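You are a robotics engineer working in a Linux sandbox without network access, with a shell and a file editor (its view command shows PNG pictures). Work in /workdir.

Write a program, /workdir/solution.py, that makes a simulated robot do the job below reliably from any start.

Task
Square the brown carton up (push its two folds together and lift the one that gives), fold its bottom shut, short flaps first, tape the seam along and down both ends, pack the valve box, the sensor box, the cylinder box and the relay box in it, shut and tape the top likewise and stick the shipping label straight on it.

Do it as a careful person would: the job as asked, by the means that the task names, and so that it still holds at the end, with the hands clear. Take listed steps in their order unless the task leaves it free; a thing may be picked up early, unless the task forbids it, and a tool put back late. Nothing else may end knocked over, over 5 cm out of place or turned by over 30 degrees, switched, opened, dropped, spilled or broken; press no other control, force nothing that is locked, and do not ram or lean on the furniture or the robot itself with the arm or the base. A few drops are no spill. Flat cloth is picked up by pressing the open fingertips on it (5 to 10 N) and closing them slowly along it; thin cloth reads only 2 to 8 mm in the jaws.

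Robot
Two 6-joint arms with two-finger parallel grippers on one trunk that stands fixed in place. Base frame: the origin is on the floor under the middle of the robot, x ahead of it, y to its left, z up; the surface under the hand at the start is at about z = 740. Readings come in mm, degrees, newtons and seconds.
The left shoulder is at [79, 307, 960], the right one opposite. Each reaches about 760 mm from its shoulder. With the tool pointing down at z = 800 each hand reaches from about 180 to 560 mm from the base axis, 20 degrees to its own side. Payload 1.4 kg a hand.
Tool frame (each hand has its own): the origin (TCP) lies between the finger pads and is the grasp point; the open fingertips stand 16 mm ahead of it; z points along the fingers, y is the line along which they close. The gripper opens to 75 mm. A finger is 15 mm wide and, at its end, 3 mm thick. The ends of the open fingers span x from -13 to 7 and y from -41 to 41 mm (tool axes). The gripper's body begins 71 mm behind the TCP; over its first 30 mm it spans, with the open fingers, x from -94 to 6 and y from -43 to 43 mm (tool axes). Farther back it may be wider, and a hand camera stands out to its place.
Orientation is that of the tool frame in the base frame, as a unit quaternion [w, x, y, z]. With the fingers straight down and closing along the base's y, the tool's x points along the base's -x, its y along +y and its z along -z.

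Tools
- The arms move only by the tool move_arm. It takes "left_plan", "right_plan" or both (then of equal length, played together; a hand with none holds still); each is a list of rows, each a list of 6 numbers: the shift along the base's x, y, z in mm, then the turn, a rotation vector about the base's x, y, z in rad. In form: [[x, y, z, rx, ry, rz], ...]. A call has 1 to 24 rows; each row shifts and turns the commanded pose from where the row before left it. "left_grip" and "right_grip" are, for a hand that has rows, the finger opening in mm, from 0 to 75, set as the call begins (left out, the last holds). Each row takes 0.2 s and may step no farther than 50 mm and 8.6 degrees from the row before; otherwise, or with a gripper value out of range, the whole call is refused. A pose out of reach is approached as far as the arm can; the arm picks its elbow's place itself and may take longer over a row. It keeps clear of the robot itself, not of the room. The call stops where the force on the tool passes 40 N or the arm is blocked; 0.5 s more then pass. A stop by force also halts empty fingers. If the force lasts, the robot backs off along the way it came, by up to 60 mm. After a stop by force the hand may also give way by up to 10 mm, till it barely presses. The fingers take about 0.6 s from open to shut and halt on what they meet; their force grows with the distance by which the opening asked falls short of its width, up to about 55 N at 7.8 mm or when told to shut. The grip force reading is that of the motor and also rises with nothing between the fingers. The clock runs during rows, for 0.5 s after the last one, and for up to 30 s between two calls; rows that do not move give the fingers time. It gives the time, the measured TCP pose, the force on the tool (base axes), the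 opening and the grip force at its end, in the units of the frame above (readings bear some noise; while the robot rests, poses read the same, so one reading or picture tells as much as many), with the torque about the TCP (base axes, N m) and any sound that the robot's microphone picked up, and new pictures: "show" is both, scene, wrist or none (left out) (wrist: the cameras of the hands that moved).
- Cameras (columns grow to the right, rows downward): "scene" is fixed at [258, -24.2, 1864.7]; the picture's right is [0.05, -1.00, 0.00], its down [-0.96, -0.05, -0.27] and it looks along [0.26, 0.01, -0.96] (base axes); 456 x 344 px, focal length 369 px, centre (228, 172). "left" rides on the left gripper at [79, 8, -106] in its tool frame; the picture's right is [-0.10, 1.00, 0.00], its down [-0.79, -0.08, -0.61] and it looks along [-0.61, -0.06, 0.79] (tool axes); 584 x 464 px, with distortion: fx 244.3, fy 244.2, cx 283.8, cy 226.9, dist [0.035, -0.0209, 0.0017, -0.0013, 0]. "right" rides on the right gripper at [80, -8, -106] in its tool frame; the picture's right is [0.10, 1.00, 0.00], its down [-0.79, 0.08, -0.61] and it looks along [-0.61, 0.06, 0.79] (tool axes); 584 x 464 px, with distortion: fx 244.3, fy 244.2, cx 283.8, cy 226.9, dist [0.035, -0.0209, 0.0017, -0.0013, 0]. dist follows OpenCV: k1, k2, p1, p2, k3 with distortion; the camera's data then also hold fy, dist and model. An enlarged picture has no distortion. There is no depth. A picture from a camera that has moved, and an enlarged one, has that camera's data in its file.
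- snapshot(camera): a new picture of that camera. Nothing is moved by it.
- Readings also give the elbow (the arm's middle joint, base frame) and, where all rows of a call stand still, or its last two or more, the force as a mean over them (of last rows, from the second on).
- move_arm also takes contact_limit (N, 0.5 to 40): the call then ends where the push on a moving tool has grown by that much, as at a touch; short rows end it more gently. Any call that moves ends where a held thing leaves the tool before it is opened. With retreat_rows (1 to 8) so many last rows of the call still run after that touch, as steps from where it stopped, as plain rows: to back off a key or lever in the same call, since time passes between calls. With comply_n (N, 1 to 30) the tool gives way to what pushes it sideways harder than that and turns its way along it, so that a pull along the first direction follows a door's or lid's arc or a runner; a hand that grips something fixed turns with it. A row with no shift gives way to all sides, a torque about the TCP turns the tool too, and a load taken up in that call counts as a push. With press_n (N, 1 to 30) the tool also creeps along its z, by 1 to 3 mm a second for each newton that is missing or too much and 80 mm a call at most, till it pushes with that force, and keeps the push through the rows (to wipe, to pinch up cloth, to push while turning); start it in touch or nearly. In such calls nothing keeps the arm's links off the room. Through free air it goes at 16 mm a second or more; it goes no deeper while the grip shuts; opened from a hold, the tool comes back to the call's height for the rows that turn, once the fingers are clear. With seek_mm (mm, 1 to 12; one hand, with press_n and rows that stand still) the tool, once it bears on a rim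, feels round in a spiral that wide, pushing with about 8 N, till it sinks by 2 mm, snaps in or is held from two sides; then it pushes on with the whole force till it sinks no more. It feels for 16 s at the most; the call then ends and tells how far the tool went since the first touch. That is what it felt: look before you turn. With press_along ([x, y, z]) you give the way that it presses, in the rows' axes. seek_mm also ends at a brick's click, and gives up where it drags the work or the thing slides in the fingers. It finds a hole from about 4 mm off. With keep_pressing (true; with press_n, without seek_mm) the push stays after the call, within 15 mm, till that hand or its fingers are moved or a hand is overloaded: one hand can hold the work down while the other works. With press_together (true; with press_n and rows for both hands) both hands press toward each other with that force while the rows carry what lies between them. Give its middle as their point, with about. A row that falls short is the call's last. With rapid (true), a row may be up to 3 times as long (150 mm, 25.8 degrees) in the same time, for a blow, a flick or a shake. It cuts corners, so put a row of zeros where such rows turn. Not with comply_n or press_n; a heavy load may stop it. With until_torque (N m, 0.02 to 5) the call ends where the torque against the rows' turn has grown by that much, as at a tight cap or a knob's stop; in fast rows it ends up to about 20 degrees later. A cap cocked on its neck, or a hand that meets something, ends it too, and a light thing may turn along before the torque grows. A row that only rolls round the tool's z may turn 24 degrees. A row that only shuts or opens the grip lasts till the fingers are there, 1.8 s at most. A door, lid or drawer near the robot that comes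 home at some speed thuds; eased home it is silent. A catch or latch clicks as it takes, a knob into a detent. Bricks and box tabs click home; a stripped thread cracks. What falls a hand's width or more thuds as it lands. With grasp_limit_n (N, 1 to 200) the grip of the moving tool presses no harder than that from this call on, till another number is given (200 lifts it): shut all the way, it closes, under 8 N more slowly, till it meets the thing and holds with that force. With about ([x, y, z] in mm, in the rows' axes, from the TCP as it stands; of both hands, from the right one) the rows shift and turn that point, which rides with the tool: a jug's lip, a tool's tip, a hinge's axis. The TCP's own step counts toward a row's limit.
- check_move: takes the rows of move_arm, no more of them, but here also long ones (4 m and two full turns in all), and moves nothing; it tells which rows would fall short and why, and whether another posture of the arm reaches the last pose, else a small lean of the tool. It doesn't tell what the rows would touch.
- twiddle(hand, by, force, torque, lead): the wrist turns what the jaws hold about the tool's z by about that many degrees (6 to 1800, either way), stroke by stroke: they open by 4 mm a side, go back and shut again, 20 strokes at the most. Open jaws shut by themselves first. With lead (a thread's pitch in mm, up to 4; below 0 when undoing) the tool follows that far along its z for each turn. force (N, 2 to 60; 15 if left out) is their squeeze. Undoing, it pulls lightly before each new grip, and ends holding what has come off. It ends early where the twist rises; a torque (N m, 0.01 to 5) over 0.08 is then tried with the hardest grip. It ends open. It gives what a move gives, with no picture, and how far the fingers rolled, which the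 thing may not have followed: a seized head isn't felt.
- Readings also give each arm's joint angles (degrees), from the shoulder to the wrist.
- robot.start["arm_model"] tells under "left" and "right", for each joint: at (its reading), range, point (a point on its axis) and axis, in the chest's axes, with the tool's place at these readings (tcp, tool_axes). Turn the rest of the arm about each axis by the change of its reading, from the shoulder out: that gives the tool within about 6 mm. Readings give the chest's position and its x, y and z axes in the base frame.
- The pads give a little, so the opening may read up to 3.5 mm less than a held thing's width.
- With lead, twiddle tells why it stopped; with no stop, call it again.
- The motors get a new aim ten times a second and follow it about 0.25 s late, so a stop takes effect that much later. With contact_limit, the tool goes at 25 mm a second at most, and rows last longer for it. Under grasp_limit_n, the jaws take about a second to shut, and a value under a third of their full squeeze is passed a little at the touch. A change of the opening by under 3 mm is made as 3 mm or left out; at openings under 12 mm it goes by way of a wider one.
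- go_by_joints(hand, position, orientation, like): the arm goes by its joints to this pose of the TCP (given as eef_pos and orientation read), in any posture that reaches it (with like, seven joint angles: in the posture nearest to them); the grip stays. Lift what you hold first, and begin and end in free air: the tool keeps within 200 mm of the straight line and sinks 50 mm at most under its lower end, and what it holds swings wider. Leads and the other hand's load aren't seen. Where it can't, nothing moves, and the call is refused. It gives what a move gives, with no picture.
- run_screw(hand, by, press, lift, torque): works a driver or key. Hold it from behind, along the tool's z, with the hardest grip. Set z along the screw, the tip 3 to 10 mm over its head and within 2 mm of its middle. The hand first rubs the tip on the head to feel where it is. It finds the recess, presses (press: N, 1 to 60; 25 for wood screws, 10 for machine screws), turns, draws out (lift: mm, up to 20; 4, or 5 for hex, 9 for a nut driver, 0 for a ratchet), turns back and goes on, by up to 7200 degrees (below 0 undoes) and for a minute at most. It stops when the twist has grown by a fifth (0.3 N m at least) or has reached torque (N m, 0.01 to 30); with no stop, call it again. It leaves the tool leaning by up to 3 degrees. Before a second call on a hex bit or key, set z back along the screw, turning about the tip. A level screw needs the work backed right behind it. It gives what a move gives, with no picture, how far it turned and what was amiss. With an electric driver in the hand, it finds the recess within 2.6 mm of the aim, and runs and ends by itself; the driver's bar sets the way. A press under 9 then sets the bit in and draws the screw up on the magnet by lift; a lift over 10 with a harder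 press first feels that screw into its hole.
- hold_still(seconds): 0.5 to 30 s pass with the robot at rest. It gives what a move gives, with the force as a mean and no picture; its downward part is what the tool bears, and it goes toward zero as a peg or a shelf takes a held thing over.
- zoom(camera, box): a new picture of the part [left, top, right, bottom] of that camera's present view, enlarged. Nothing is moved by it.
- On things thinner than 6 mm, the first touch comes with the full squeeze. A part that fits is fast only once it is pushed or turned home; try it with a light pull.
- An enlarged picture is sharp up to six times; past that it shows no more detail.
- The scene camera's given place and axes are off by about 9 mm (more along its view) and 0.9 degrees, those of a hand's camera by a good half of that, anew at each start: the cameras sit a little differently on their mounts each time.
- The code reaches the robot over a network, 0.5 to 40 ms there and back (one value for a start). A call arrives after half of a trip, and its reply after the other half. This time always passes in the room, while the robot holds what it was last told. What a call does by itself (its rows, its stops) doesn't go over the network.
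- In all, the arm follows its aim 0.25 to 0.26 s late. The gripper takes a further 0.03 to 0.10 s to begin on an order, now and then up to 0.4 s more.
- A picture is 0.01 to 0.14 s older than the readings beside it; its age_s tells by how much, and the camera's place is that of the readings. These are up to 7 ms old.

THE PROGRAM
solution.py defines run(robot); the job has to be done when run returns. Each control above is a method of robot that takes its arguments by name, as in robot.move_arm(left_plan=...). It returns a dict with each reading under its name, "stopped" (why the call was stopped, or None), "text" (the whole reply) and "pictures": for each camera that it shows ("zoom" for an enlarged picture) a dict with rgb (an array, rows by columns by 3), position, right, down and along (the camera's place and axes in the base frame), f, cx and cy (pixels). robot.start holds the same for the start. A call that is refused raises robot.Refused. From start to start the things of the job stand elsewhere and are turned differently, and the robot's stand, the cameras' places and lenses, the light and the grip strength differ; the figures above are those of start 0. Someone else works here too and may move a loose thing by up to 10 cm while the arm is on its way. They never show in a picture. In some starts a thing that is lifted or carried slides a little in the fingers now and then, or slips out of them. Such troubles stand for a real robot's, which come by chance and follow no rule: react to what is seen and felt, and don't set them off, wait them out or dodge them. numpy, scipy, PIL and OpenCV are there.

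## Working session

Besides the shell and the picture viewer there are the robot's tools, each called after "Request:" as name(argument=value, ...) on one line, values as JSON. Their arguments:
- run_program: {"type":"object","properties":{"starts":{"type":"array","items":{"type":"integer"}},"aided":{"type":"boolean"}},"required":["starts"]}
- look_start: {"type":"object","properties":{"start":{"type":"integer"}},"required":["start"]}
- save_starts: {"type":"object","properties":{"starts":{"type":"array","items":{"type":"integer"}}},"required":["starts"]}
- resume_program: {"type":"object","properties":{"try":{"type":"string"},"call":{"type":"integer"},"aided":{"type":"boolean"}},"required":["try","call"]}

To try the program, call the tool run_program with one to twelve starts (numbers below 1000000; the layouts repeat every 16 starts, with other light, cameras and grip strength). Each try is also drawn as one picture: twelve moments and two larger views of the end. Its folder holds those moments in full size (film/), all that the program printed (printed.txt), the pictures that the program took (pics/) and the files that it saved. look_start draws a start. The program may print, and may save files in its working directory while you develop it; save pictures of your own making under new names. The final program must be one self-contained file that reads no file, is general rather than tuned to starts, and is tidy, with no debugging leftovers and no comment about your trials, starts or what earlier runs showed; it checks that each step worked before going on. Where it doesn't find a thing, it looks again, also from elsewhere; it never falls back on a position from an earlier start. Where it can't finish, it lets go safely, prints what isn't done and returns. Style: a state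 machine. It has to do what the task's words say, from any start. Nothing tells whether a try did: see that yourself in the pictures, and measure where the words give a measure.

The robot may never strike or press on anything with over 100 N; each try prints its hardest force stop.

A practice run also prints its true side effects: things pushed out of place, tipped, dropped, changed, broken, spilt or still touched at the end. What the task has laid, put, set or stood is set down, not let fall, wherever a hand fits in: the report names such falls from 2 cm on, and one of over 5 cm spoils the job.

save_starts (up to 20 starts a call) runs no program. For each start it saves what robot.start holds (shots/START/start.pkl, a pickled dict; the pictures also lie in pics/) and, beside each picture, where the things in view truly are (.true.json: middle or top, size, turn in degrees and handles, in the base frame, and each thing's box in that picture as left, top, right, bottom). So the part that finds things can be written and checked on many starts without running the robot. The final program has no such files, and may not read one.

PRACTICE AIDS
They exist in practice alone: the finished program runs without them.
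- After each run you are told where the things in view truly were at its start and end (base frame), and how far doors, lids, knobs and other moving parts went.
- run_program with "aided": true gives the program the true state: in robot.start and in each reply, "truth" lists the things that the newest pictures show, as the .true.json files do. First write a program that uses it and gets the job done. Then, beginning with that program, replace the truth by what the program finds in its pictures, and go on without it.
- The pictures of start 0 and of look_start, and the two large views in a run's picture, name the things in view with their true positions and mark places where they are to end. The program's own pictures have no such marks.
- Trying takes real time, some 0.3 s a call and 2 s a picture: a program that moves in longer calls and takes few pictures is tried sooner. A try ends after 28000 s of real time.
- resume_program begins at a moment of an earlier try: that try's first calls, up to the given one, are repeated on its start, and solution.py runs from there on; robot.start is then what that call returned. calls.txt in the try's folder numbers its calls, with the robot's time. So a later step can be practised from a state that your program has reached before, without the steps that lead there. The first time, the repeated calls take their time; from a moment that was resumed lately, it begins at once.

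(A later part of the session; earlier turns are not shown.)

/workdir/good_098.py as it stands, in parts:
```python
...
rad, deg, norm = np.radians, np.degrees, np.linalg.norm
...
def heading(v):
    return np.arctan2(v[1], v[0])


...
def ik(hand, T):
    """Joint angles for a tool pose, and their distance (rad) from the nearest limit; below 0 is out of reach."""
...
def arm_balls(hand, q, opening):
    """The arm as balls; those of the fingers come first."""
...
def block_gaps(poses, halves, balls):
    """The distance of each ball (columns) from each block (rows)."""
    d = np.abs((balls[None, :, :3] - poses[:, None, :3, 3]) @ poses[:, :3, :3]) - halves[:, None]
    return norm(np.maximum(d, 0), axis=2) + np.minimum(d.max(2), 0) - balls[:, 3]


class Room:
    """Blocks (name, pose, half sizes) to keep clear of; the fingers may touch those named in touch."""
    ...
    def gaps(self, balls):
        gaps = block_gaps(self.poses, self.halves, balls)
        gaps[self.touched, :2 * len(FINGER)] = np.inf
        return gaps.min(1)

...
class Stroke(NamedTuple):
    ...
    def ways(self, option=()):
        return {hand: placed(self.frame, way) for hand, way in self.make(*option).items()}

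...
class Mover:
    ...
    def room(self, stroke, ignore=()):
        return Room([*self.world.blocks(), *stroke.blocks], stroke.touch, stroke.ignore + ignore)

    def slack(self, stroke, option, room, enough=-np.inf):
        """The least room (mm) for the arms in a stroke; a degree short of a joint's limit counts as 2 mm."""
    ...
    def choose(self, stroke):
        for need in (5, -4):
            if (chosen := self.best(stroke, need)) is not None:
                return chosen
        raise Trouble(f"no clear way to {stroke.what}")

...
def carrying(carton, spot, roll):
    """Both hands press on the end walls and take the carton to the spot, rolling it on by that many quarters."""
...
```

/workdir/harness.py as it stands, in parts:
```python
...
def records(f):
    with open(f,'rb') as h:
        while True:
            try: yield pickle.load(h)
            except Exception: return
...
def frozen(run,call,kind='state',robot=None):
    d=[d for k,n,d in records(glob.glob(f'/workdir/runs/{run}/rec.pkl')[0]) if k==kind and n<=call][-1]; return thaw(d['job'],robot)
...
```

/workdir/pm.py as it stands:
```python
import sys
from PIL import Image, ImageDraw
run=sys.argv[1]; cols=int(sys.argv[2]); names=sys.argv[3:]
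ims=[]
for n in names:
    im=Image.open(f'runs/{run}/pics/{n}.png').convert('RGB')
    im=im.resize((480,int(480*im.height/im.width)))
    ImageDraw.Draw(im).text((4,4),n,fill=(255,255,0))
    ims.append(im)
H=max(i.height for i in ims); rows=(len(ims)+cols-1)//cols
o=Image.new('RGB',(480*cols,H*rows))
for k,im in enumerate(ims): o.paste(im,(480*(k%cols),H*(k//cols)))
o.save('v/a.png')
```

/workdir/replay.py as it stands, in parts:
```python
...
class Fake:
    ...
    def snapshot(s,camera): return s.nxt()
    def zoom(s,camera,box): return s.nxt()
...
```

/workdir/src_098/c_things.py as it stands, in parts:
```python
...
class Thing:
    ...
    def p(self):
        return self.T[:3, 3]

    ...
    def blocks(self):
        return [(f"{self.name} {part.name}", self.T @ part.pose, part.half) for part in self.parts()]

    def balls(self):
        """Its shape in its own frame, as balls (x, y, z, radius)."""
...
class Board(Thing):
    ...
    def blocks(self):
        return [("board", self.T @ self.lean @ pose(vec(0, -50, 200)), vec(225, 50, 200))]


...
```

```bash
cd /workdir && W=230 ./ctx 100_start58 6 14; echo; W=230 ./ctx 100_start62 9 12; echo; cat runs/098_start59/printed.txt runs/098_start61/printed.txt; grep -n "go_by_joints" runs/098_start59/calls.txt runs/098_start61/calls.txt
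```

```text
 [270] grip t405 R lag[0 1 1] F[0 0 0] g74.8 
 [273] look r cpu0.5 carton (425,-233,792) y108 roll0 sq87 lb98 rb94 fb90 bb92 err [2 1.6 0.3] [0.1 -0.1 0.4] 270/271;
 packed valve box True [1 16 -78] true [2 20 -77] y0 tilt1
== [273] pack t406 wall378 pics68
 [274] approach t409 R lag[-2 0 -5] F[-1 0 0] g67.7 | (423,-235,792) y107 roll0 sq87 lb91 rb93 fb90 bb90
 [277] look r cpu0.5 sensor box (581,8,754) y105 err [1.9 1.9 -0.1] [0.1 -0.1 0] 59/59;
!! pack: no clear way to take the sensor box
 [278] back_off t412 L lag[0 0 2] F[0 0 1] g64.9 R lag[-1 0 4] F[-1 -1 1] g67.7 
 [280] back_off t413 R lag[0 0 -5] F[-1 -1 0] g67.7 | (423,-235,792) y107 roll0 sq87 lb91 rb94 fb90 bb90
 [285] look lr cpu0.6 carton (422,-234,793) y106 roll0 sq88 lb98 rb94 fb90 bb92 bt2 err [-1 0.7 0.2] [0.2 0.1 -1.3] 257/257;
 [286] park t420 L lag[0 0 1] F[0 0 0] g64.9 R lag[0 0 1] F[0 0 -1] g67.7 | (423,-235,792) y107 roll0 sq87 lb98 rb94 fb90 bb92
 [289] look cpu0.2 tape gun (572,-645,769) y19 err ? 178/201; sensor box (582,7,754) y106 err [2.8 0.8 0] [0 -0.1 1.4] 44/44; cylinder box (382,209,756) y-150 err [1.1 1.6 0] [0 0 1.1] 46/46; relay box (535,139,757) y121 err [1.9 
 [290] look cpu0.2 carton (425,-233,792) y108 roll0 sq88 lb98 rb94 fb90 bb92 rt-2 err [1.8 2 0.1] [-0.2 0 0.6] 330/331;
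== [290] pack t422 wall393 pics75
 [291] approach t425 L lag[-3 1 -2] F[0 0 0] g64.9 | (423,-235,792) y107 roll0 sq87 lb91 rb94 fb90 bb90 rt-2
 [292] approach t426 L lag[-4 1 -4] F[0 0 0] g67.7 
 refuted tape gun 4/28
 search tape gun 0.08 None
 [295] look l cpu0.8 sensor box (581,7,754) y105 err [1.6 0.9 -0.3] [0.1 0 0.1] 44/44;
 [296] take t430 L lag[-1 1 -1] F[0 0 0] g67.7 | (423,-235,792) y107 roll0 sq87 lb91 rb93 fb90 bb90 rt-2
 [297] grip t432 L lag[0 1 0] F[0 0 0] g35.7 

== [220] pack t333 wall313 pics55
 [221] approach t337 L lag[-1 0 -2] F[0 0 0] g49.9 R lag[1 4 0] F[1 0 3] g0.0 
 [222] approach t339 L lag[-2 -1 -4] F[1 -1 -1] g67.0 
 search valve box 0.41 (666,116,758) y171
 reconsider valve box 0.48 same [42.5 22.5 18]
 refuted valve box 24/52
 search valve box 0.41 (666,116,758) y171
 refuted valve box 25/52
 [225] look l cpu1.5 valve box (666,115,758) y171 MISSING err [-2.5 3.5 0] [0 0 -0.6] 0/0;
!! pack: the valve box is not where it was
 [226] back_off t342 L lag[-2 2 -2] F[-2 1 1] g67.0 R lag[1 2 1] F[1 0 2] g0.0 
 [227] back_off t344 L lag[1 0 7] F[-1 0 2] g67.0 
 [233] look lr cpu0.8 carton (432,-230,792) y109 roll0 sq88 lb99 rb93 fb91 bb90 bt3 err [-0.6 4 0] [-0.1 0 -0.4] 573/586;
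 [234] park t349 L lag[1 0 0] F[0 0 -1] g67.0 R lag[0 0 2] F[0 0 0] g0.0 | (433,-234,792) y109 roll0 sq87 lb99 rb93 fb91 bb90
 [237] look cpu0.3 tape gun (516,-593,769) y25 err ? 175/198; valve box (671,118,758) y171 err [1.5 5.6 0] [0 0 -0.6] 52/52; sensor box (485,268,754) y3 err [1.9 6.8 0] [0 0 1.1] 44/44; cylinder box (359,141,756) y-179 err [-0.1 5
 [238] look cpu0.3 carton (432,-228,792) y109 roll0 sq87 lb99 rb93 fb91 bb90 rt-2 bt3 err [-1 5.8 0.2] [-0.2 -0.1 -0.4] 328/337;
== [238] pack t351 wall332 pics62
 [239] approach t355 L lag[-1 0 -2] F[0 0 0] g67.0 | (433,-234,792) y109 roll0 sq87 lb99 rb93 fb90 bb90
 [242] look l cpu0.4 valve box (671,119,758) y173 err [2.4 6.8 -0.4] [0 0 0.9] 43/52;
 [243] take t358 L lag[0 -1 -3] F[1 0 -1] g67.0 
 [244] grip t359 L lag[-1 -1 -3] F[0 0 -1] g51.1 
 [245] take t361 L lag[4 -2 11] F[-1 0 2] g45.6 

turn_over: the arm was stopped (stopped in row 16 (right hand): the force on the tool passed its limit at 40 N (the readings are from after the stop); the commanded pose is now the measured one)
all done
fold_long_flaps: the arm was stopped (stopped in row 1 (left hand): the arm was blocked (hand on something outside); the commanded pose is now the measured one)
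all done
runs/098_start59/calls.txt:224:224 353.9 s go_by_joints
runs/098_start59/calls.txt:226:226 355.8 s go_by_joints
runs/098_start59/calls.txt:232:232 383.2 s go_by_joints
runs/098_start59/calls.txt:233:233 383.9 s go_by_joints
runs/098_start61/calls.txt:139:139 198.5 s go_by_joints
runs/098_start61/calls.txt:141:141 200.7 s go_by_joints
runs/098_start61/calls.txt:147:147 235.9 s go_by_joints
runs/098_start61/calls.txt:148:148 236.7 s go_by_joints
```

```bash
cd /workdir && cat src/d_room.py
```

```text
from c_things import *
# ---------------------------------------------------------------- keeping clear of things

# The hand as balls (x, y, z, radius) in the tool frame.
FINGER = np.array([[2, 1, 12, 4], [-7, 1, 12, 4], [0, 1, -5, 6], [-20, 1, -5, 6], [-3, 4, -26, 9], [-38, 4, -28, 9]]
                  + [[x, 7, -56, 14] for x in (-8, -45, -80)], float)
PALM = np.array([[x, y, -80, 15] for x in (-8, -44, -80) for y in (-29, 29)]
                + [[-44, 0, -105, 30], [-44, 0, -135, 30], [-44, 0, -166, 33],
                   [12, 0, -124, 8], [32, 0, -124, 8], [54, 0, -124, 8], [86, 0, -121, 19]], float)
FOREARM = np.array([[245, 0, 60, 42], [195, 0, 60, 42], [145, 0, 60, 38], [95, 0, 60, 42]]
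                   + [[x, y, z, 48] for x, z in ((40, 45), (0, 0)) for y in (-18, 18)], float)
SHOULDER = np.array([[0, 0, 10, 75], [0, 0, -45, 70]], float)
SWEEP = vec(450, 450, 400, 250, 180, 120)  # mm that the hand moves per rad of each joint


def arm_balls(hand, q, opening):
    """The arm as balls; those of the fingers come first."""
    elbow, wrist, knuckle, T = chain(hand, q)
    finger = FINGER + vec(0, opening / 2, 0, 0)
    balls = np.vstack([finger, finger * vec(1, -1, 1, 1), PALM])
    balls[:, :3] = apply(T, balls[:, :3])
    forearm = pose(elbow, rz(-SIDE[hand] * q[0]) @ ry(q[1] + q[2] - np.pi / 2))
    motor = knuckle + 68 * cross(knuckle - wrist, forearm[:3, 1]) / WRIST
    upper_arm = [[*(elbow + t * (BASE[hand] - elbow)), 40] for t in (0.3, 0.6, 0.9)]
    return np.vstack([balls, [*motor, 38], moved_balls(forearm, FOREARM), upper_arm])


def moved_balls(T, balls):
    return np.column_stack([apply(T, balls[:, :3]), balls[:, 3]])


def ball_gap(a, b):
    return (norm(a[:, None, :3] - b[None, :, :3], axis=2) - a[:, None, 3] - b[None, :, 3]).min()


def shoulder_gap(hand, balls):
    """How far these balls of an arm stay from the other arm's shoulder."""
    return ball_gap(balls, moved_balls(pose(BASE[OTHER[hand]]), SHOULDER))


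def block_gaps(poses, halves, balls):
    """The distance of each ball (columns) from each block (rows)."""
    d = np.abs((balls[None, :, :3] - poses[:, None, :3, 3]) @ poses[:, :3, :3]) - halves[:, None]
    return norm(np.maximum(d, 0), axis=2) + np.minimum(d.max(2), 0) - balls[:, 3]


class Room:
    """Blocks (name, pose, half sizes) to keep clear of; the fingers may touch those named in touch."""

    def __init__(self, blocks, touch=(), ignore=()):
        self.names, poses, halves = zip(*(b for b in blocks if not b[0].startswith(ignore)))
        self.poses, self.halves = np.array(poses), np.array(halves)
        self.touched = [k for k, name in enumerate(self.names) if name.startswith(touch)]

    def gaps(self, balls):
        gaps = block_gaps(self.poses, self.halves, balls)
        gaps[self.touched, :2 * len(FINGER)] = np.inf
        return gaps.min(1)

    def gap(self, balls):
        return self.gaps(balls).min()


class Stroke(NamedTuple):
    """Something for the hands to do: make turns any of the (cost, ...) options into their ways in the work frame.

    load is what the hand carries, as balls in the tool frame; rest holds the balls of the other arm if that is at work too;
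    blocks are those to keep clear of besides the world's.
    """
    what: str
    frame: np.ndarray
    options: list
    make: Callable
    grip: dict
    touch: tuple = ()
    ignore: tuple = ()
    load: np.ndarray = np.zeros((0, 4))
    rest: tuple = ()
    blocks: tuple = ()

    def ways(self, option=()):
        return {hand: placed(self.frame, way) for hand, way in self.make(*option).items()}

    def balls(self, hand, q):
        balls = arm_balls(hand, q, self.grip.get(hand, 45))
        return np.vstack([balls, moved_balls(fk(hand, q), self.load)]) if len(self.load) else balls

    def swept(self, option=()):
        return np.vstack([self.balls(hand, ik(hand, goal.pose)[0]) for hand, way in self.ways(option).items() for goal in way])


class Mover:
    """Chooses and drives paths that are in reach and clear of the room and of the other arm."""

    def __init__(self, arms, world):
        self.arms, self.world = arms, world
        self.shapes = {thing.name: thing.balls() for thing in world.things}
        self.dice = np.random.default_rng(0)

    def balls(self, hand, q=None, opening=None):
        q = self.arms.q(hand) if q is None else q
        balls = arm_balls(hand, q, self.arms.opening(hand) if opening is None else opening)
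        load = self.world.held(hand)
        return np.vstack([balls, moved_balls(fk(hand, q) @ load.grasp, self.shapes[load.name])]) if load else balls

    def room(self, stroke, ignore=()):
        return Room([*self.world.blocks(), *stroke.blocks], stroke.touch, stroke.ignore + ignore)

    def slack(self, stroke, option, room, enough=-np.inf):
        """The least room (mm) for the arms in a stroke; a degree short of a joint's limit counts as 2 mm."""
        ways = stroke.ways(option)
        least, joints = np.inf, {h: [] for h in ways}
        for hand, way in ways.items():
            for goal in way:
                q, margin = ik(hand, goal.pose)
                joints[hand].append(q)
                least = min(least, 2 * deg(margin) - (30 if margin < 0 else 0))
                if least < enough:
                    return least
        for k in range(max(map(len, ways.values()))):
            both = [stroke.balls(h, qs[min(k, len(qs) - 1)]) for h, qs in joints.items()]
            least = min(least, *map(room.gap, both), *map(shoulder_gap, ways, both))
            if len(both) + len(stroke.rest) == 2:
                least = min(least, ball_gap(*both, *stroke.rest) - 10)
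            if least < enough:
                break
        return least

    def best(self, stroke, need=0.0, plenty=20.0, ignore=()):
        """The stroke's option that leaves the most room less its cost; None if none leaves enough."""
        room = self.room(stroke, ignore)
        top, chosen = -np.inf, None
        for cost, *option in sorted(stroke.options, key=lambda o: o[0]):
            if plenty - cost <= top:
                break
            slack = self.slack(stroke, option, room, max(top + cost, need))
            if slack >= need and min(slack, plenty) - cost > top:
                top, chosen = min(slack, plenty) - cost, option
        return chosen

    def can(self, stroke, need=5.0, ignore=()):
        return self.best(stroke, need, need, ignore=ignore) is not None

    def choose(self, stroke):
        for need in (5, -4):
            if (chosen := self.best(stroke, need)) is not None:
                return chosen
        raise Trouble(f"no clear way to {stroke.what}")

    def low_parts(self, stroke, ignore):
        """Blocks round those parts of the arms that come near the table in a stroke."""
        balls = stroke.swept(self.best(stroke, -np.inf, ignore=ignore))
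        return [("arm", pose(ball[:3]), np.full(3, ball[3] + 8)) for ball in balls if ball[2] - ball[3] < TABLE + 50]

    def leeway(self, hand, q, balls):
        """How well (like mm of room) a load stays over the table, and near enough to be borne."""
        return ((balls[0, 0] - self.world.near) / 3, 4 * (45 - self.arms.sag(hand, q))) if self.world.held(hand) else (np.inf, np.inf)

    def route(self, goals, room, openings, margin):
        """Joint waypoints (hands by joints) that take these hands to their goals together with that much room, or None."""
        hands = list(goals)
        rest = [self.balls(h) for h in SIDE if h not in goals]
        first = np.array([ik(h, self.arms.aim(h))[0] for h in hands])
        last = np.array([ik(h, goals[h])[0] for h in hands])

        def room_at(qs):
            both = [self.balls(h, q, openings.get(h)) for h, q in zip(hands, qs)]
            apart = min(ball_gap(*both, *rest) - 10, *map(shoulder_gap, hands, both))
            leeway = [self.leeway(h, q, balls) for h, q, balls in zip(hands, qs, both)]
            return np.column_stack([[[*room.gaps(balls), apart] for balls in both], leeway]), np.array([balls[0, :3] for balls in both])

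        ends = [room_at(first), room_at(last)]

        def clear(a, b):
            for t in self.dice.permutation(fractions(np.abs((b - a) * SWEEP).sum(1).max() / margin + 1)):
                gaps, tips = room_at(a + t * (b - a))
                wanted = margin
                for end_gaps, end_tips in ends:
                    wanted = np.minimum(wanted, np.minimum(end_gaps - 3, 0.7 * end_gaps) + 0.15 * norm(tips - end_tips, axis=1, keepdims=True))
                if (gaps < wanted).any():
                    return False
            return True

        def near(qs, spread):
            found = []
            for hand, q in zip(hands, qs):
                T = fk(hand, q)
                shift = self.dice.normal(0, spread / 2, 3) + self.dice.uniform(0, spread) * UP - self.dice.uniform(0, spread) * T[:3, 2]
                found.append(ik(hand, shifted(T, shift))[0] + self.dice.normal(0, spread / 500, 6) * vec(0, 0, 0, 1, 1, 1))
            return np.clip(found, Q_LOW + vec(0.1, 0.1, 0.75, 0.1, 0.15, 0.1), Q_HIGH - 0.15)

        if clear(first, last):
            return [first, last]
        for spread in (50, 100, 160, 240, 320)[:5 if rest else 2]:
            ways = [[first, near(first + t * (last - first), spread), last] for t in self.dice.uniform(0, 1, 25)]
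            ways += [[first, near(first, spread), near(last, spread), last] for _ in range(45 if rest else 10)]
            for way in sorted(ways, key=lambda w: norm(np.diff(w, axis=0) * SWEEP, axis=2).sum()):
                if all(clear(a, b) for a, b in zip(way, way[1:])):
                    return way
        return None

    def travel(self, goals, grip=None):
        """Takes the hands through free air to their goals, together if that is clear, else in turn; jaws shut first and open last."""
        grip = grip or {}
        goals = {h: T for h, T in goals.items() if h in grip or span(T, self.arms.aim(h), 1, 1) > 1}
        require(all(ik(h, T)[1] > -0.02 for h, T in goals.items()), "a hand's goal is out of reach")
        room = Room(self.world.blocks())
        wider = {h: opening for h, opening in grip.items() if opening > self.arms.opening(h) + 3}
        narrower = {h: opening for h, opening in grip.items() if h not in wider}
        while goals:
            in_turn = sorted(goals, key=lambda h: -ball_gap(self.balls(h, ik(h, goals[h])[0]), self.balls(OTHER[h])))
            for margin, hands in itertools.product((25, 16, 12, 9), dict.fromkeys([tuple(goals), *((h,) for h in in_turn)])):
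                way = self.route({h: goals[h] for h in hands}, room, narrower, margin)
                if way is not None:
                    break
            require(way is not None, "no clear route for the arm")
            self.drive(hands, way, {h: narrower[h] for h in hands if h in narrower})
            goals = {h: T for h, T in goals.items() if h not in hands}
        if wider:
            self.arms.play({h: [self.arms.aim(h)] for h in wider}, wider)

    def drive(self, hands, way, grip):
        loaded = any(map(self.world.held, hands))
        pace = (40, 7.5) if loaded else (60, 15)
        paths = {h: [] for h in hands}
        for a, b in zip(way, way[1:]):
            marks = [[fk(h, q) for h, q in zip(hands, a + t * (b - a))] for t in np.linspace(0, 1, 5)]
            steps = sum(max(span(A, B, *pace) for A, B in zip(u, v)) for u, v in zip(marks, marks[1:]))
            for t in fractions(steps + 0.7):
                for h, q in zip(hands, a + (t - 0.1 * np.sin(2 * np.pi * t)) * (b - a)):
                    paths[h].append(fk(h, q))
        self.arms.play(paths, grip, rapid=not loaded)
```

```bash
cd /workdir; sed -n 205,240p runs/098_start59/calls.txt | tr '\n' ';'; echo; sed -n 122,150p runs/098_start61/calls.txt | tr '\n' ';'; echo; for r in 59 61; do paste -d' ' <(grep 'zoom\|snapshot' runs/098_start$r/calls.txt | cut -d' ' -f1) <(ls runs/098_start$r/pics | grep png | tail -n +4) | awk -v r=$r '(r==59 && $1>205 && $1<236)||(r==61 && $1>120 && $1<151)' | tr '\n' ';'; echo; done
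```

```text
205 332.2 s zoom;206 332.2 s snapshot;207 332.3 s snapshot;208 334.5 s move_arm;209 338.9 s move_arm;210 340.0 s hold_still;211 340.0 s zoom;212 340.1 s snapshot;213 340.1 s snapshot;214 343.3 s move_arm;215 344.3 s hold_still;216 344.4 s zoom;217 344.4 s snapshot;218 344.5 s snapshot;219 345.8 s move_arm;220 347.4 s move_arm;221 351.0 s move_arm;222 351.8 s move_arm;223 353.1 s move_arm;224 353.9 s go_by_joints;225 355.0 s move_arm;226 355.8 s go_by_joints;227 356.8 s hold_still;228 356.8 s snapshot;229 356.9 s snapshot;230 356.9 s snapshot;231 382.4 s move_arm;232 383.2 s go_by_joints;233 383.9 s go_by_joints;234 383.9 s snapshot;235 384.2 s snapshot;236 388.4 s move_arm;237 389.4 s hold_still;238 389.4 s zoom;239 389.5 s snapshot;240 389.6 s snapshot;
122 182.8 s snapshot;123 182.8 s snapshot;124 184.1 s move_arm;125 185.3 s move_arm;126 186.4 s move_arm;127 187.3 s move_arm;128 188.3 s move_arm;129 189.0 s move_arm;130 189.8 s move_arm;131 190.5 s move_arm;132 191.5 s move_arm;133 192.4 s move_arm;134 193.3 s move_arm;135 194.2 s move_arm;136 195.5 s move_arm;137 196.2 s move_arm;138 197.7 s move_arm;139 198.5 s go_by_joints;140 200.0 s move_arm;141 200.7 s go_by_joints;142 201.7 s hold_still;143 201.8 s snapshot;144 201.8 s snapshot;145 201.8 s snapshot;146 235.2 s move_arm;147 235.9 s go_by_joints;148 236.7 s go_by_joints;149 236.7 s snapshot;150 237.0 s snapshot;
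206 235_left.png;207 236_right.png;211 241_zoom.png;212 242_left.png;213 243_right.png;216 246_zoom.png;217 247_left.png;218 248_right.png;228 258_scene.png;229 259_left.png;230 260_right.png;234 265_scene.png;235 266_scene.png;
121 143_zoom.png;122 144_left.png;123 145_right.png;143 167_scene.png;144 168_left.png;145 169_right.png;149 174_scene.png;150 175_scene.png;
```

```bash
cd /workdir && ./py pm.py 098_start59 3 241_zoom 246_zoom 258_scene 247_left 248_right 260_right && cp v/a.png v/b.png && ./py pm.py 098_start61 3 143_zoom 144_left 145_right 167_scene 168_left 169_right; sed -n 135,165p src/e_strokes.py
```

```text
        pinch = frame(edge, toward(UP, -AHEAD, skew), x=AHEAD + UP)
        dipped = turned(pinch, rad(dip) * AHEAD, edge)
        flight = carton.flight(spot)[1:]
        return {"left": [carton.T @ shifted(dipped, -50 * rx(rad(dip)) @ UP), carton.T @ dipped,
                         *(T @ pinch for T in flight), flight[-1] @ shifted(pinch, -30 * UP - 35 * pinch[:3, 2])]}
    options = choices((5, 0, 10, 15), (45, 55, 35, 62), (15, 35))
    return Stroke("stand the carton up", pose(), options, make, {"left": 44}, ignore=("carton",))


def carrying(carton, spot, roll):
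    """Both hands press on the end walls and take the carton to the spot, rolling it on by that many quarters."""
    middle = pose(carton.p, rz(carton.yaw))
    moves = [T @ inv(carton.T) @ middle for T in carton.flight(spot, roll)]

    def way(hand, near, lean, slope):
        inward = -SIDE[hand] * ALONG
        corner = vec(-11 if hand == "left" else 7, 0, 16)
        T = frame(near * NEAR - END * inward, toward(inward, toward(-NEAR, -UP, slope), lean), x=-SIDE[hand] * inward) @ pose(-corner)
        off, press = shifted(T, -24 * inward), Push(T, 7 * inward, corner)
        spin = np.linspace(0, rad(36) * roll * (hand == "right"), len(moves))
        frames = [move @ pose(R=rx(-angle)) for move, angle in zip(moves, spin)]
        return placed(middle, [off, T, press]) + [placed(W, [press])[0] for W in frames] + placed(frames[-1], [T, off])

    def make(near, *aims):
        return {"left": way("left", near, *aims[:2]), "right": way("right", near, *aims[2:])}
    options = choices((0,) if roll else (0, 25, 45), (28, 35, 39), (45, 60, 30), (52, 60, 68, 75), (30, 15, 45))
    return Stroke("carry the carton", pose(), options, make, {"left": 50, "right": 0}, ignore=("carton",))


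# ---- flaps
```

View /workdir/v/b.png

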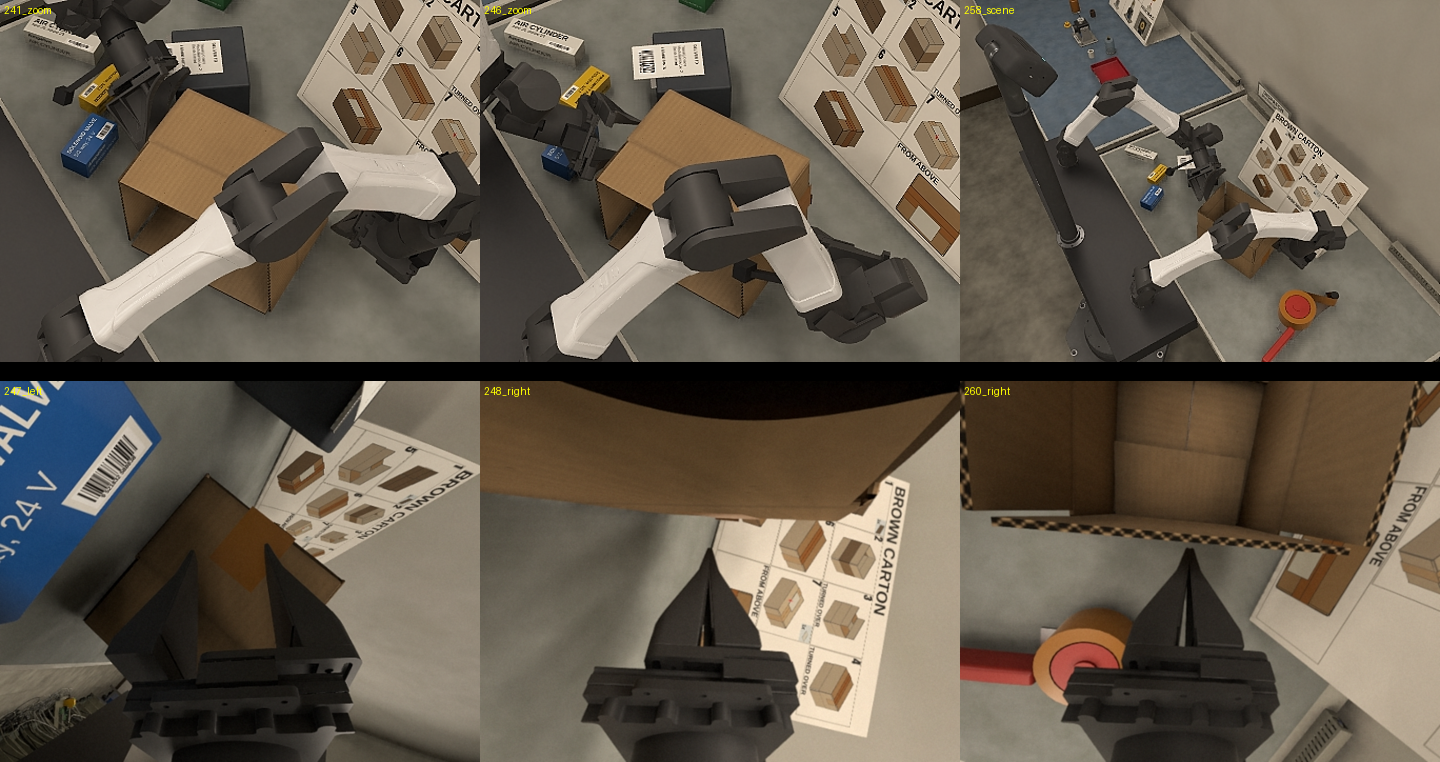

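View /workdir/v/a.png

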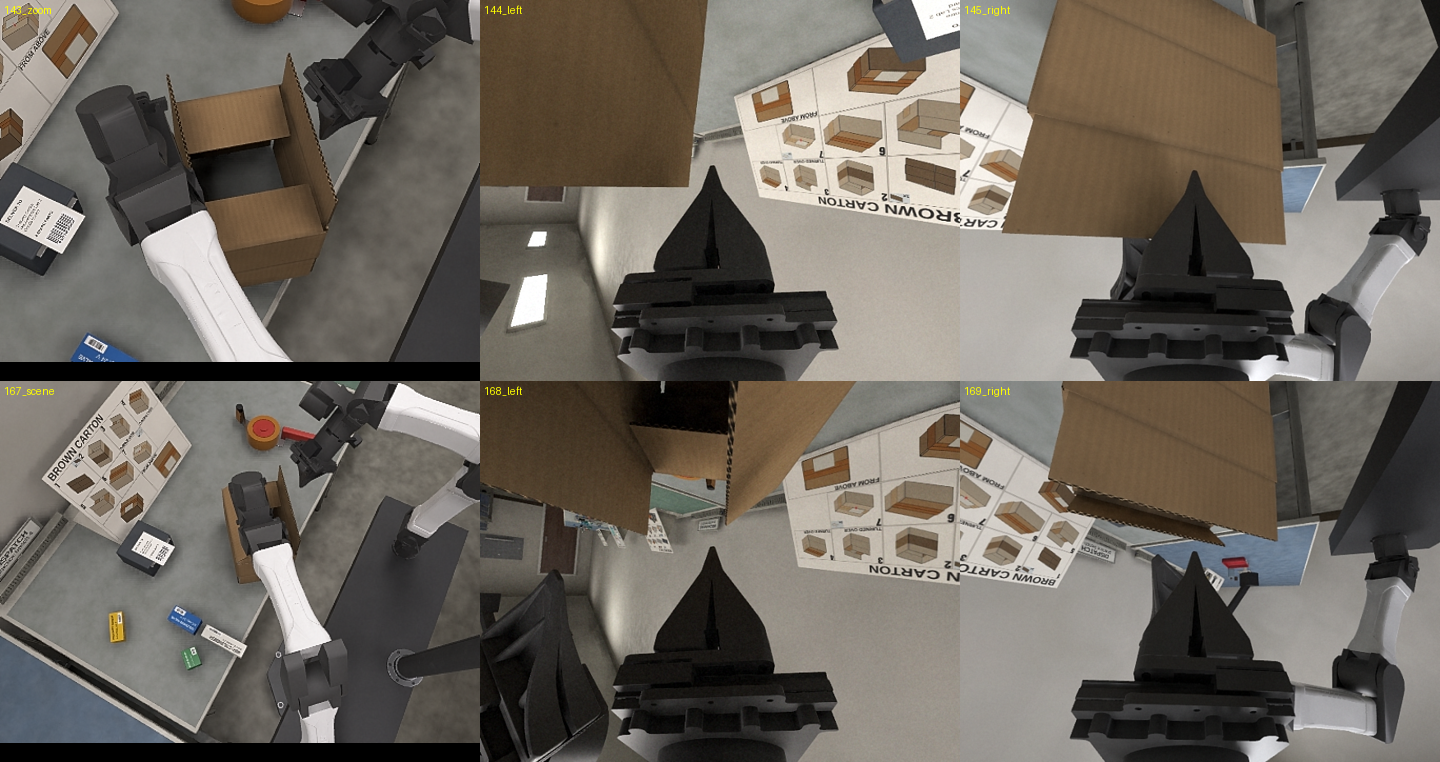

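```bash
cd /workdir && cat > solution.py <<'E'
import cv2, numpy as np
def run(robot):
    print(robot.start['text'])
    ims=[robot.zoom(camera='scene',box=[130,70,400,290])['pictures']['zoom']['rgb']]
    ims+=[robot.snapshot(camera=c)['pictures'][c]['rgb'] for c in ('left','right')]
    cv2.imwrite('stop.png',np.hstack([cv2.resize(i,(500,400)) for i in ims])[...,::-1])
E
```

```text
(no output)
```

Request:
resume_program(try="098_start59", call=221)

```text
start 59: the program ran to its end; ended at 351 s after 3 calls; force stops 1, the hardest at 40 N; side effects: none; picture: runs/101_start59/film.png
truly, at the start (base frame, mm): brown carton middle [431.0, -118.0, 742.0], turned -95.0 degrees; valve box middle [247.0, -40.0, 758.0], turned -88.0 degrees; brown carton inside top [387.0, -114.0, 818.0], turned -95.0 degrees; sensor box middle [334.0, 163.0, 754.0], turned -155.0 degrees; cylinder box middle [325.0, 285.0, 756.0], turned -54.0 degrees; relay box middle [586.0, 253.0, 757.0], turned -60.0 degrees; shipping label middle [450.0, 108.0, 815.0], turned -115.0 degrees; brown carton left bottom flap middle [350.0, -75.0, 748.0], turned to 0.0 degrees (shut 90.0, open 0.0); brown carton front bottom flap middle [343.0, -110.0, 742.0], turned to 0.0 degrees (shut 90.0, open 0.0); brown carton left wall middle [435.0, -83.0, 748.0], turned to 2.0 degrees (shut 90.0, open 0.0); brown carton back bottom flap middle [329.0, -259.0, 751.0], turned to 0.0 degrees (shut 90.0, open 0.0); brown carton back wall middle [417.0, -267.0, 751.0], turned to 178.0 degrees (shut 90.0, open 0.0); label feeder middle [478.0, 95.0, 777.0], turned -115.0 degrees; brown carton left top flap middle [519.0, -91.0, 748.0], turned to 0.0 degrees (shut 90.0, open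 0.0); red scrap tray middle [420.0, 800.0, 752.0], turned -90.0 degrees; brown carton front top flap middle [520.0, -127.0, 742.0], turned to 0.0 degrees (shut 90.0, open 0.0)
truly, at the end (base frame, mm): brown carton middle [503.0, -198.0, 792.0], turned -70.0 degrees; valve box middle [267.0, 77.0, 758.0], turned 31.0 degrees; brown carton inside top [431.0, -224.0, 748.0], turned -70.0 degrees; sensor box middle [334.0, 163.0, 754.0], turned -155.0 degrees; cylinder box middle [325.0, 285.0, 756.0], turned -54.0 degrees; relay box middle [586.0, 253.0, 757.0], turned -60.0 degrees; shipping label middle [450.0, 108.0, 815.0], turned -115.0 degrees; brown carton right wall middle [470.0, -332.0, 792.0], turned to 87.4 degrees (shut 90.0, open 0.0); brown carton left wall middle [394.0, -122.0, 792.0], turned to 87.4 degrees (shut 90.0, open 0.0); brown carton left bottom flap middle [408.0, -157.0, 749.0], turned to 95.6 degrees (shut 90.0, open 0.0); brown carton right top flap middle [470.0, -332.0, 877.0], turned to 1.1 degrees (shut 90.0, open 0.0); brown carton right bottom flap middle [456.0, -297.0, 748.0], turned to 92.9 degrees (shut 90.0, open 0.0); brown carton left top flap middle [394.0, -123.0, 877.0], turned to 1.5 degrees (shut 90.0, open 0.0); brown carton front bottom flap middle [467.0, -211.0, 742.0], turned to 90.4 degrees (shut 90.0, open 0.0); brown carton back bottom flap middle [397.0, -243.0, 742.0], turned to 90.3 degrees (shut 90.0, open 0.0); brown carton back wall middle [361.0, -257.0, 792.0], turned to 92.6 degrees (shut 90.0, open 0.0)
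truly, parts that move: brown carton left bottom flap turns from 90 (shut) to 0 (open) degrees: 0 at the start, 0 to 172 on the way, 95.6 at the end; brown carton front bottom flap turns from 90 (shut) to 0 (open) degrees: 0 at the start, 0 to 90.5 on the way, 90.4 at the end; brown carton left wall turns from 90 (shut) to 0 (open) degrees: 2 at the start, 2 to 135 on the way, 87.4 at the end; brown carton back bottom flap turns from 90 (shut) to 0 (open) degrees: 0 at the start, -10.8 to 90.7 on the way, 90.3 at the end; brown carton back wall turns from 90 (shut) to 0 (open) degrees: 178 at the start, 45 to 178 on the way, 92.6 at the end; brown carton left top flap turns from 90 (shut) to 0 (open) degrees: 0 at the start, 0 to 3.3 on the way, 1.5 at the end; brown carton front top flap turns from 90 (shut) to 0 (open) degrees: 0 at the start, -0.4 to 1.9 on the way, 1.2 at the end; brown carton back top flap turns from 90 (shut) to 0 (open) degrees: 0 at the start, 0 to 6.9 on the way, 0.7 at the end
time: 351.0
left_eef_pos: [376.5, -98.9, 808.0]
left_orientation: [0.123, 0.318, 0.774, -0.533]
left_wrist_force: [-2.6, 2.0, -0.9]
left_ft_torque: [-0.05, -0.01, -0.02]
left_opening: 50.0
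left_finger_force: 0.2
left_joint angles: [35.2, 51.1, 0.0, 96.8, -12.8, 34.4, 15.1]
left_elbow: [244.1, 169.9, 1125.8]
right_eef_pos: [484.6, -344.0, 807.4]
right_orientation: [-0.144, 0.55, 0.811, 0.14]
right_wrist_force: [6.3, -2.6, -1.5]
right_ft_torque: [-0.05, -0.03, 0.01]
right_opening: 0.0
right_finger_force: 0.1
right_joint angles: [-17.8, 60.6, 0.0, 60.3, 71.0, 69.9, 48.4]
right_elbow: [298.1, -376.1, 1090.0]
left joints allow a turn about the tool's z of: [130.0, -100.0]
right joints allow a turn about the tool's z of: [70.0, -170.0]
chest position: [-0.1, -0.0, 960.0]
chest axes: [[1.0, 0.0, 0.0], [0.0, 1.0, 0.0], [0.0, 0.0, 1.0]]
stops so far: 1, the hardest at 40 N
stopped in row 16 (right hand): the force on the tool passed its limit at 40 N (the readings are from after the stop); the commanded pose is now the measured one
```

Request:
resume_program(try="098_start61", call=136)

```text
start 61: the program ran to its end; ended at 196 s after 3 calls; force stops 0; side effects: pk carton back bottom is still touched; pk carton front bottom is still touched; picture: runs/102_start61/film.png
truly, at the start (base frame, mm): brown carton middle [471.0, -189.0, 742.0], turned -73.0 degrees; valve box middle [549.0, 4.0, 758.0], turned -11.0 degrees; brown carton inside top [428.0, -202.0, 818.0], turned -73.0 degrees; sensor box middle [665.0, 247.0, 754.0], turned -51.0 degrees; cylinder box middle [437.0, 79.0, 756.0], turned 7.0 degrees; relay box middle [439.0, 222.0, 757.0], turned -39.0 degrees; shipping label middle [682.0, 13.0, 815.0], turned -89.0 degrees; brown carton left bottom flap middle [379.0, -180.0, 748.0], turned to 0.0 degrees (shut 90.0, open 0.0); brown carton front bottom flap middle [386.0, -215.0, 742.0], turned to 0.0 degrees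 (shut 90.0, open 0.0); brown carton left wall middle [461.0, -156.0, 748.0], turned to 2.0 degrees (shut 90.0, open 0.0); brown carton back bottom flap middle [429.0, -359.0, 751.0], turned to 0.0 degrees (shut 90.0, open 0.0); brown carton left top flap middle [542.0, -131.0, 748.0], turned to 0.0 degrees (shut 90.0, open 0.0); brown carton front top flap middle [556.0, -163.0, 742.0], turned to 0.0 degrees (shut 90.0, open 0.0); brown carton back wall middle [514.0, -333.0, 751.0], turned to 178.0 degrees (shut 90.0, open 0.0); brown carton back top flap middle [599.0, -307.0, 751.0], turned to 0.0 degrees (shut 90.0, open 0.0)
truly, at the end (base frame, mm): brown carton middle [379.0, -207.0, 866.0], turned -51.0 degrees; valve box middle [508.0, 141.0, 758.0], turned -1.0 degrees; sensor box middle [665.0, 247.0, 754.0], turned -51.0 degrees; cylinder box middle [383.0, 140.0, 756.0], turned 0.0 degrees; relay box middle [439.0, 222.0, 757.0], turned -39.0 degrees; shipping label middle [682.0, 13.0, 815.0], turned -89.0 degrees; brown carton front bottom flap middle [380.0, -206.0, 955.0], turned to 3.0 degrees (shut 90.0, open 0.0); brown carton back bottom flap middle [470.0, -136.0, 924.0], turned to 79.7 degrees (shut 90.0, open 0.0); brown carton right bottom flap middle [486.0, -217.0, 909.0], turned to 97.1 degrees (shut 90.0, open 0.0); brown carton back wall middle [499.0, -112.0, 866.0], turned to 90.9 degrees (shut 90.0, open 0.0); brown carton left bottom flap middle [392.0, -102.0, 907.0], turned to 99.2 degrees (shut 90.0, open 0.0); brown carton right wall middle [509.0, -247.0, 866.0], turned to 89.1 degrees (shut 90.0, open 0.0); brown carton left wall middle [369.0, -73.0, 866.0], turned to 89.1 degrees (shut 90.0, open 0.0); brown carton back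 top flap middle [498.0, -113.0, 778.0], turned to 2.3 degrees (shut 90.0, open 0.0); brown carton right top flap middle [509.0, -247.0, 782.0], turned to -0.0 degrees (shut 90.0, open 0.0); brown carton front top flap middle [378.0, -208.0, 778.0], turned to -0.8 degrees (shut 90.0, open 0.0)
truly, parts that move: brown carton left bottom flap turns from 90 (shut) to 0 (open) degrees: 0 at the start, 0 to 172 on the way, 99.2 at the end; brown carton front bottom flap turns from 90 (shut) to 0 (open) degrees: 0 at the start, -1.7 to 12.5 on the way, 3 at the end; brown carton left wall turns from 90 (shut) to 0 (open) degrees: 2 at the start, 2 to 135 on the way, 89.1 at the end; brown carton back bottom flap turns from 90 (shut) to 0 (open) degrees: 0 at the start, -10.2 to 90.8 on the way, 79.7 at the end; brown carton left top flap turns from 90 (shut) to 0 (open) degrees: 0 at the start, 0 to 3.7 on the way, 1.1 at the end; brown carton front top flap turns from 90 (shut) to 0 (open) degrees: 0 at the start, -0.8 to 1.9 on the way, -0.8 at the end; brown carton back wall turns from 90 (shut) to 0 (open) degrees: 178 at the start, 45 to 178 on the way, 90.9 at the end; brown carton back top flap turns from 90 (shut) to 0 (open) degrees: 0 at the start, -0.6 to 2.3 on the way, 2.3 at the end
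time: 195.5
left_eef_pos: [471.6, -161.1, 939.9]
left_orientation: [0.363, 0.324, 0.83, -0.275]
left_wrist_force: [-0.5, -0.6, 0.5]
left_ft_torque: [-0.16, -0.09, -0.03]
left_opening: 0.0
left_finger_force: 41.1
left_joint angles: [44.8, 44.1, 0.0, 67.4, 15.1, 79.0, 7.7]
left_elbow: [205.0, 157.1, 1150.0]
right_eef_pos: [369.9, -218.8, 962.5]
right_orientation: [0.264, -0.471, 0.823, 0.178]
right_wrist_force: [0.2, -0.9, 1.0]
right_ft_torque: [0.05, -0.02, 0.0]
right_opening: 0.0
right_finger_force: 41.6
right_joint angles: [4.3, -2.6, 0.0, 113.8, 47.7, 58.7, -49.4]
right_elbow: [68.2, -299.0, 1224.2]
left joints allow a turn about the tool's z of: [120.0, -110.0]
right joints allow a turn about the tool's z of: [180.0, -70.0]
chest position: [-0.1, 0.1, 960.1]
chest axes: [[1.0, 0.0, 0.0], [0.0, 1.0, 0.0], [0.0, 0.0, 1.0]]
stops so far: 1
stopped in row 1 (left hand): the arm was blocked (hand on something outside); the commanded pose is now the measured one
```

```bash
cd /workdir && cp good_098.py solution.py; cat > /tmp/t.py <<'E'
import sys; sys.path.insert(0,'/workdir')
from replay import *
calls=[n for k,n,d in records('runs/100_start59/rec.pkl') if k=='state' and d['state'] in('turn_over','pack')]
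print(calls)
j=frozen('100_start59',calls[2]); w=j.world
print('board',say(w.board),[ (b[1][:3,3].round(),b[2]) for b in w.board.blocks()]); print('packing',j.packing_spot[:3,3],deg(heading(j.packing_spot[:3,0])),'standing',j.standing_spot[:3,3],'chosen',j.chosen)
q=rad([-17.8,60.6,60.3,71.0,69.9,48.4])+j.arms.offset['right']; B=arm_balls('right',q,0)
for b in w.blocks():
    g=Room([b]).gaps(B); print(b[0],g.min().round(),g.argmin(),end='; ')
j=frozen('100_start59',calls[1]); w=j.world; print(); print(say(w.carton))
s=carrying(w.carton,j.packing_spot,1); room=j.mover.room(s); o=j.mover.choose(s); print(o,j.mover.slack(s,o,room))
for h,way in s.ways(o).items():
    print(h,[ (lambda g:(int(g.min()),room.names[g.min(1).argmin()][:5],int(g.min(0).argmin())))(block_gaps(room.poses,room.halves,s.balls(h,ik(h,p.pose)[0]))) for p in way])
E
./py /tmp/t.py; ./lg 100_start59 190 225 | cut -c1-200; grep -n "class Board" -A22 src/c_things.py
```

```text
[201, 212, 224, 224, 245, 258, 277, 290, 309, 322, 344]
board (617,-199,740) y94 [(array([ 717., -192.,  920.]), array([225.,  50., 200.]))]
packing [ 440. -230.  740.] 112.0 standing [ 410. -130.  740.] chosen [0, 39, 45, 68, 30]
table 47.0 0; chest 57.0 0; mast 233.0 0; board 78.0 0; carton left wall 210.0 0; carton left flap 1 185.0 0; carton left flap -1 156.0 0; carton right wall 1.0 0; carton right flap 1 17.0 0; carton right flap -1 42.0 0; carton front wall 61.0 0; carton front flap 1 55.0 0; carton front flap -1 48.0 0; carton back wall 64.0 0; carton back flap 1 56.0 0; carton back flap -1 46.0 0; tape gun roll 31.0 0; tape gun hub 45.0 0; tape gun handle 140.0 0; tape gun roller 109.0 0; tape gun blade 87.0 0; feeder label 379.0 0; feeder body 341.0 0; valve box  387.0 0; sensor box  486.0 0; cylinder box top 562.0 0; cylinder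 box sides 562.0 0; relay box  563.0 0; 
(411,-126,819) y119 roll-90 sq88 lb94 rb92 fb90 bb91 bt2
[0, 39, 45, 68, 30] 13.041179207776665
left [(25, 'chest', 26), (33, 'valve', 30), (33, 'valve', 30), (42, 'chest', 26), (56, 'valve', 30), (62, 'valve', 30), (61, 'valve', 30), (54, 'valve', 30), (46, 'valve', 30), (38, 'table', 0), (20, 'table', 0), (20, 'table', 0), (13, 'valve', 30)]
right [(63, 'chest', 42), (63, 'chest', 42), (63, 'chest', 42), (64, 'chest', 42), (65, 'chest', 42), (65, 'chest', 42), (64, 'chest', 42), (62, 'chest', 42), (59, 'chest', 42), (46, 'tape ', 17), (31, 'tape ', 17), (31, 'tape ', 17), (29, 'tape ', 17)]
 [190] set_down t318 R lag[-2 2 -7] F[2 1 -9] g21.7 roller goal[-401 140 -152] true[-405 131 -147] 
 [191] set_down t319 R lag[0 1 -2] F[1 0 -5] g21.7 roller goal[-403 139 -139] true[-404 132 -148] 
 [192] let_go t320 R lag[-1 0 -1] F[0 0 -1] g41.6 
 [193] set_down t321 R lag[2 0 3] F[0 0 -1] g41.6 
 [194] park t324 R lag[0 0 1] F[0 0 2] g41.6 | ?
 [195] look cpu0.3 carton (422,-158,867) y129 roll180 sq86 lb94 rb92 fb90 bb91 err ? 245/269;
 tape scene 21,21,21,20,20,20,20,20,20,20,19,4,3,2,5,3,4,4,3,5,4,7
 [196] check_tape t327 L lag[3 1 1] F[0 0 -1] g30.4 R lag[-1 2 0] F[-1 0 0] g41.6 | (417,-156,866) y130 roll180 sq87 lb98 rb99 fb90 bb90
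 [197] check_tape t329 L lag[3 1 0] F[0 0 -1] g74.9 R lag[-1 2 0] F[0 0 0] g74.9 
 [201] look lr cpu0.8 carton (421,-159,867) y129 roll-180 sq88 lb94 rb92 fb90 bb91 err [3.5 -3.3 0.4] [-0.1 0.1 -0.9] 212/236;
 tape left 17,16,18,17,13,10
 tape right 16,18,18,3,-0,1
== [201] turn_over t330 wall311 pics45
 [202] approach t334 L lag[2 0 1] F[3 -1 -1] g50.0 R lag[2 0 2] F[0 0 0] g0.0 
 [206] look lr cpu0.8 carton (421,-159,867) y129 roll-180 sq87 lb94 rb92 fb90 bb91 err [3.5 -3.4 1] [-0.2 0.3 -0.9] 306/342;
 [207] carry t338 L lag[2 4 -2] F[6 -6 -1] g49.7 R lag[3 -2 3] F[-5 5 0] g0.0 | (419,-153,866) y132 roll-180 sq87 lb98 rb99 fb90 bb90
 [208] carry t342 L lag[5 0 3] F[0 1 1] g50.0 R lag[2 0 1] F[0 0 0] g0.0 | (407,-122,818) y120 roll-90 sq87 lb97 rb97 fb90 bb90
 [212] look lr cpu0.8 carton (411,-126,819) y119 roll-90 sq88 lb94 rb92 fb90 bb91 bt2 err [4.1 -3.1 0.2] [0.2 0.1 -1.4] 228/234;
== [212] turn_over t343 wall328 pics51
 [213] approach t347 L lag[2 0 1] F[4 -2 -2] g50.0 R lag[2 -1 2] F[0 0 0] g0.0 | (404,-121,818) y118 roll-90 sq87 lb97 rb97 fb90 bb90 bt2
 [217] look lr cpu0.7 carton (408,-124,818) y117 roll-90 sq88 lb94 rb92 fb90 bb91 err [4.4 -3 -0.2] [-0.2 0 -1.3] 300/307;
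 [218] approach t349 L lag[3 -2 1] F[4 -2 -2] g50.0 R lag[3 0 3] F[0 0 0] g0.0 | (404,-120,818) y117 roll-90 sq87 lb97 rb97 fb90 bb90
 [219] carry t351 L lag[1 4 -4] F[6 -8 -3] g50.0 R lag[4 -1 0] F[-2 7 0] g0.0 | (404,-121,819) y118 roll-90 sq87 lb97 rb97 fb90 bb90
 [220] carry t355 L lag[5 -2 7] F[0 0 1] g50.0 R lag[-1 1 -2] F[0 0 0] g0.0 | (432,-227,792) y110 roll0 sq87 lb95 rb95 fb90 bb90
 [224] look lr cpu0.7 carton (433,-233,792) y109 roll0 sq89 lb94 rb92 fb90 bb91 err [1.1 -5.7 -0.2] [-0.3 0 -1.2] 171/195;
== [224] turn_over t356 wall341 pics57
== [224] pack t356 wall341 pics57
 [225] approach t360 L lag[1 1 -1] F[0 0 -2] g50.0 
281:class Board(Thing):
282-    """The picture board that leans at the back of the table; its origin is the middle of its foot, and y points to the robot."""
283-    name, range_x, grain, turns = "board", (540, 900), 7.0, range(-14, 15, 2)
284-    stands_out_to = 90.0
285-    lean = pose(R=rx(rad(15)))
286-
287-    def parts(self):
288-        return [Part("", "white", self.lean @ pose(vec(0, 0, 200)), vec(212, 0.5, 200))]
289-
290-    def blocks(self):
291-        return [("board", self.T @ self.lean @ pose(vec(0, -50, 200)), vec(225, 50, 200))]
292-
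293-
294-class Label(Thing):
295-    """x runs away from its free end."""
296-    name, weight, width, height, flop, sheet = "label", 0.0, 0.0, 2 * HALF_HEIGHT, 6.0, True
297-
298-    def parts(self):
299-        return [Part("", "white", pose(), LABEL)]
300-
301-
302-class World:
303-    """The things and the table's near and left edges."""
```

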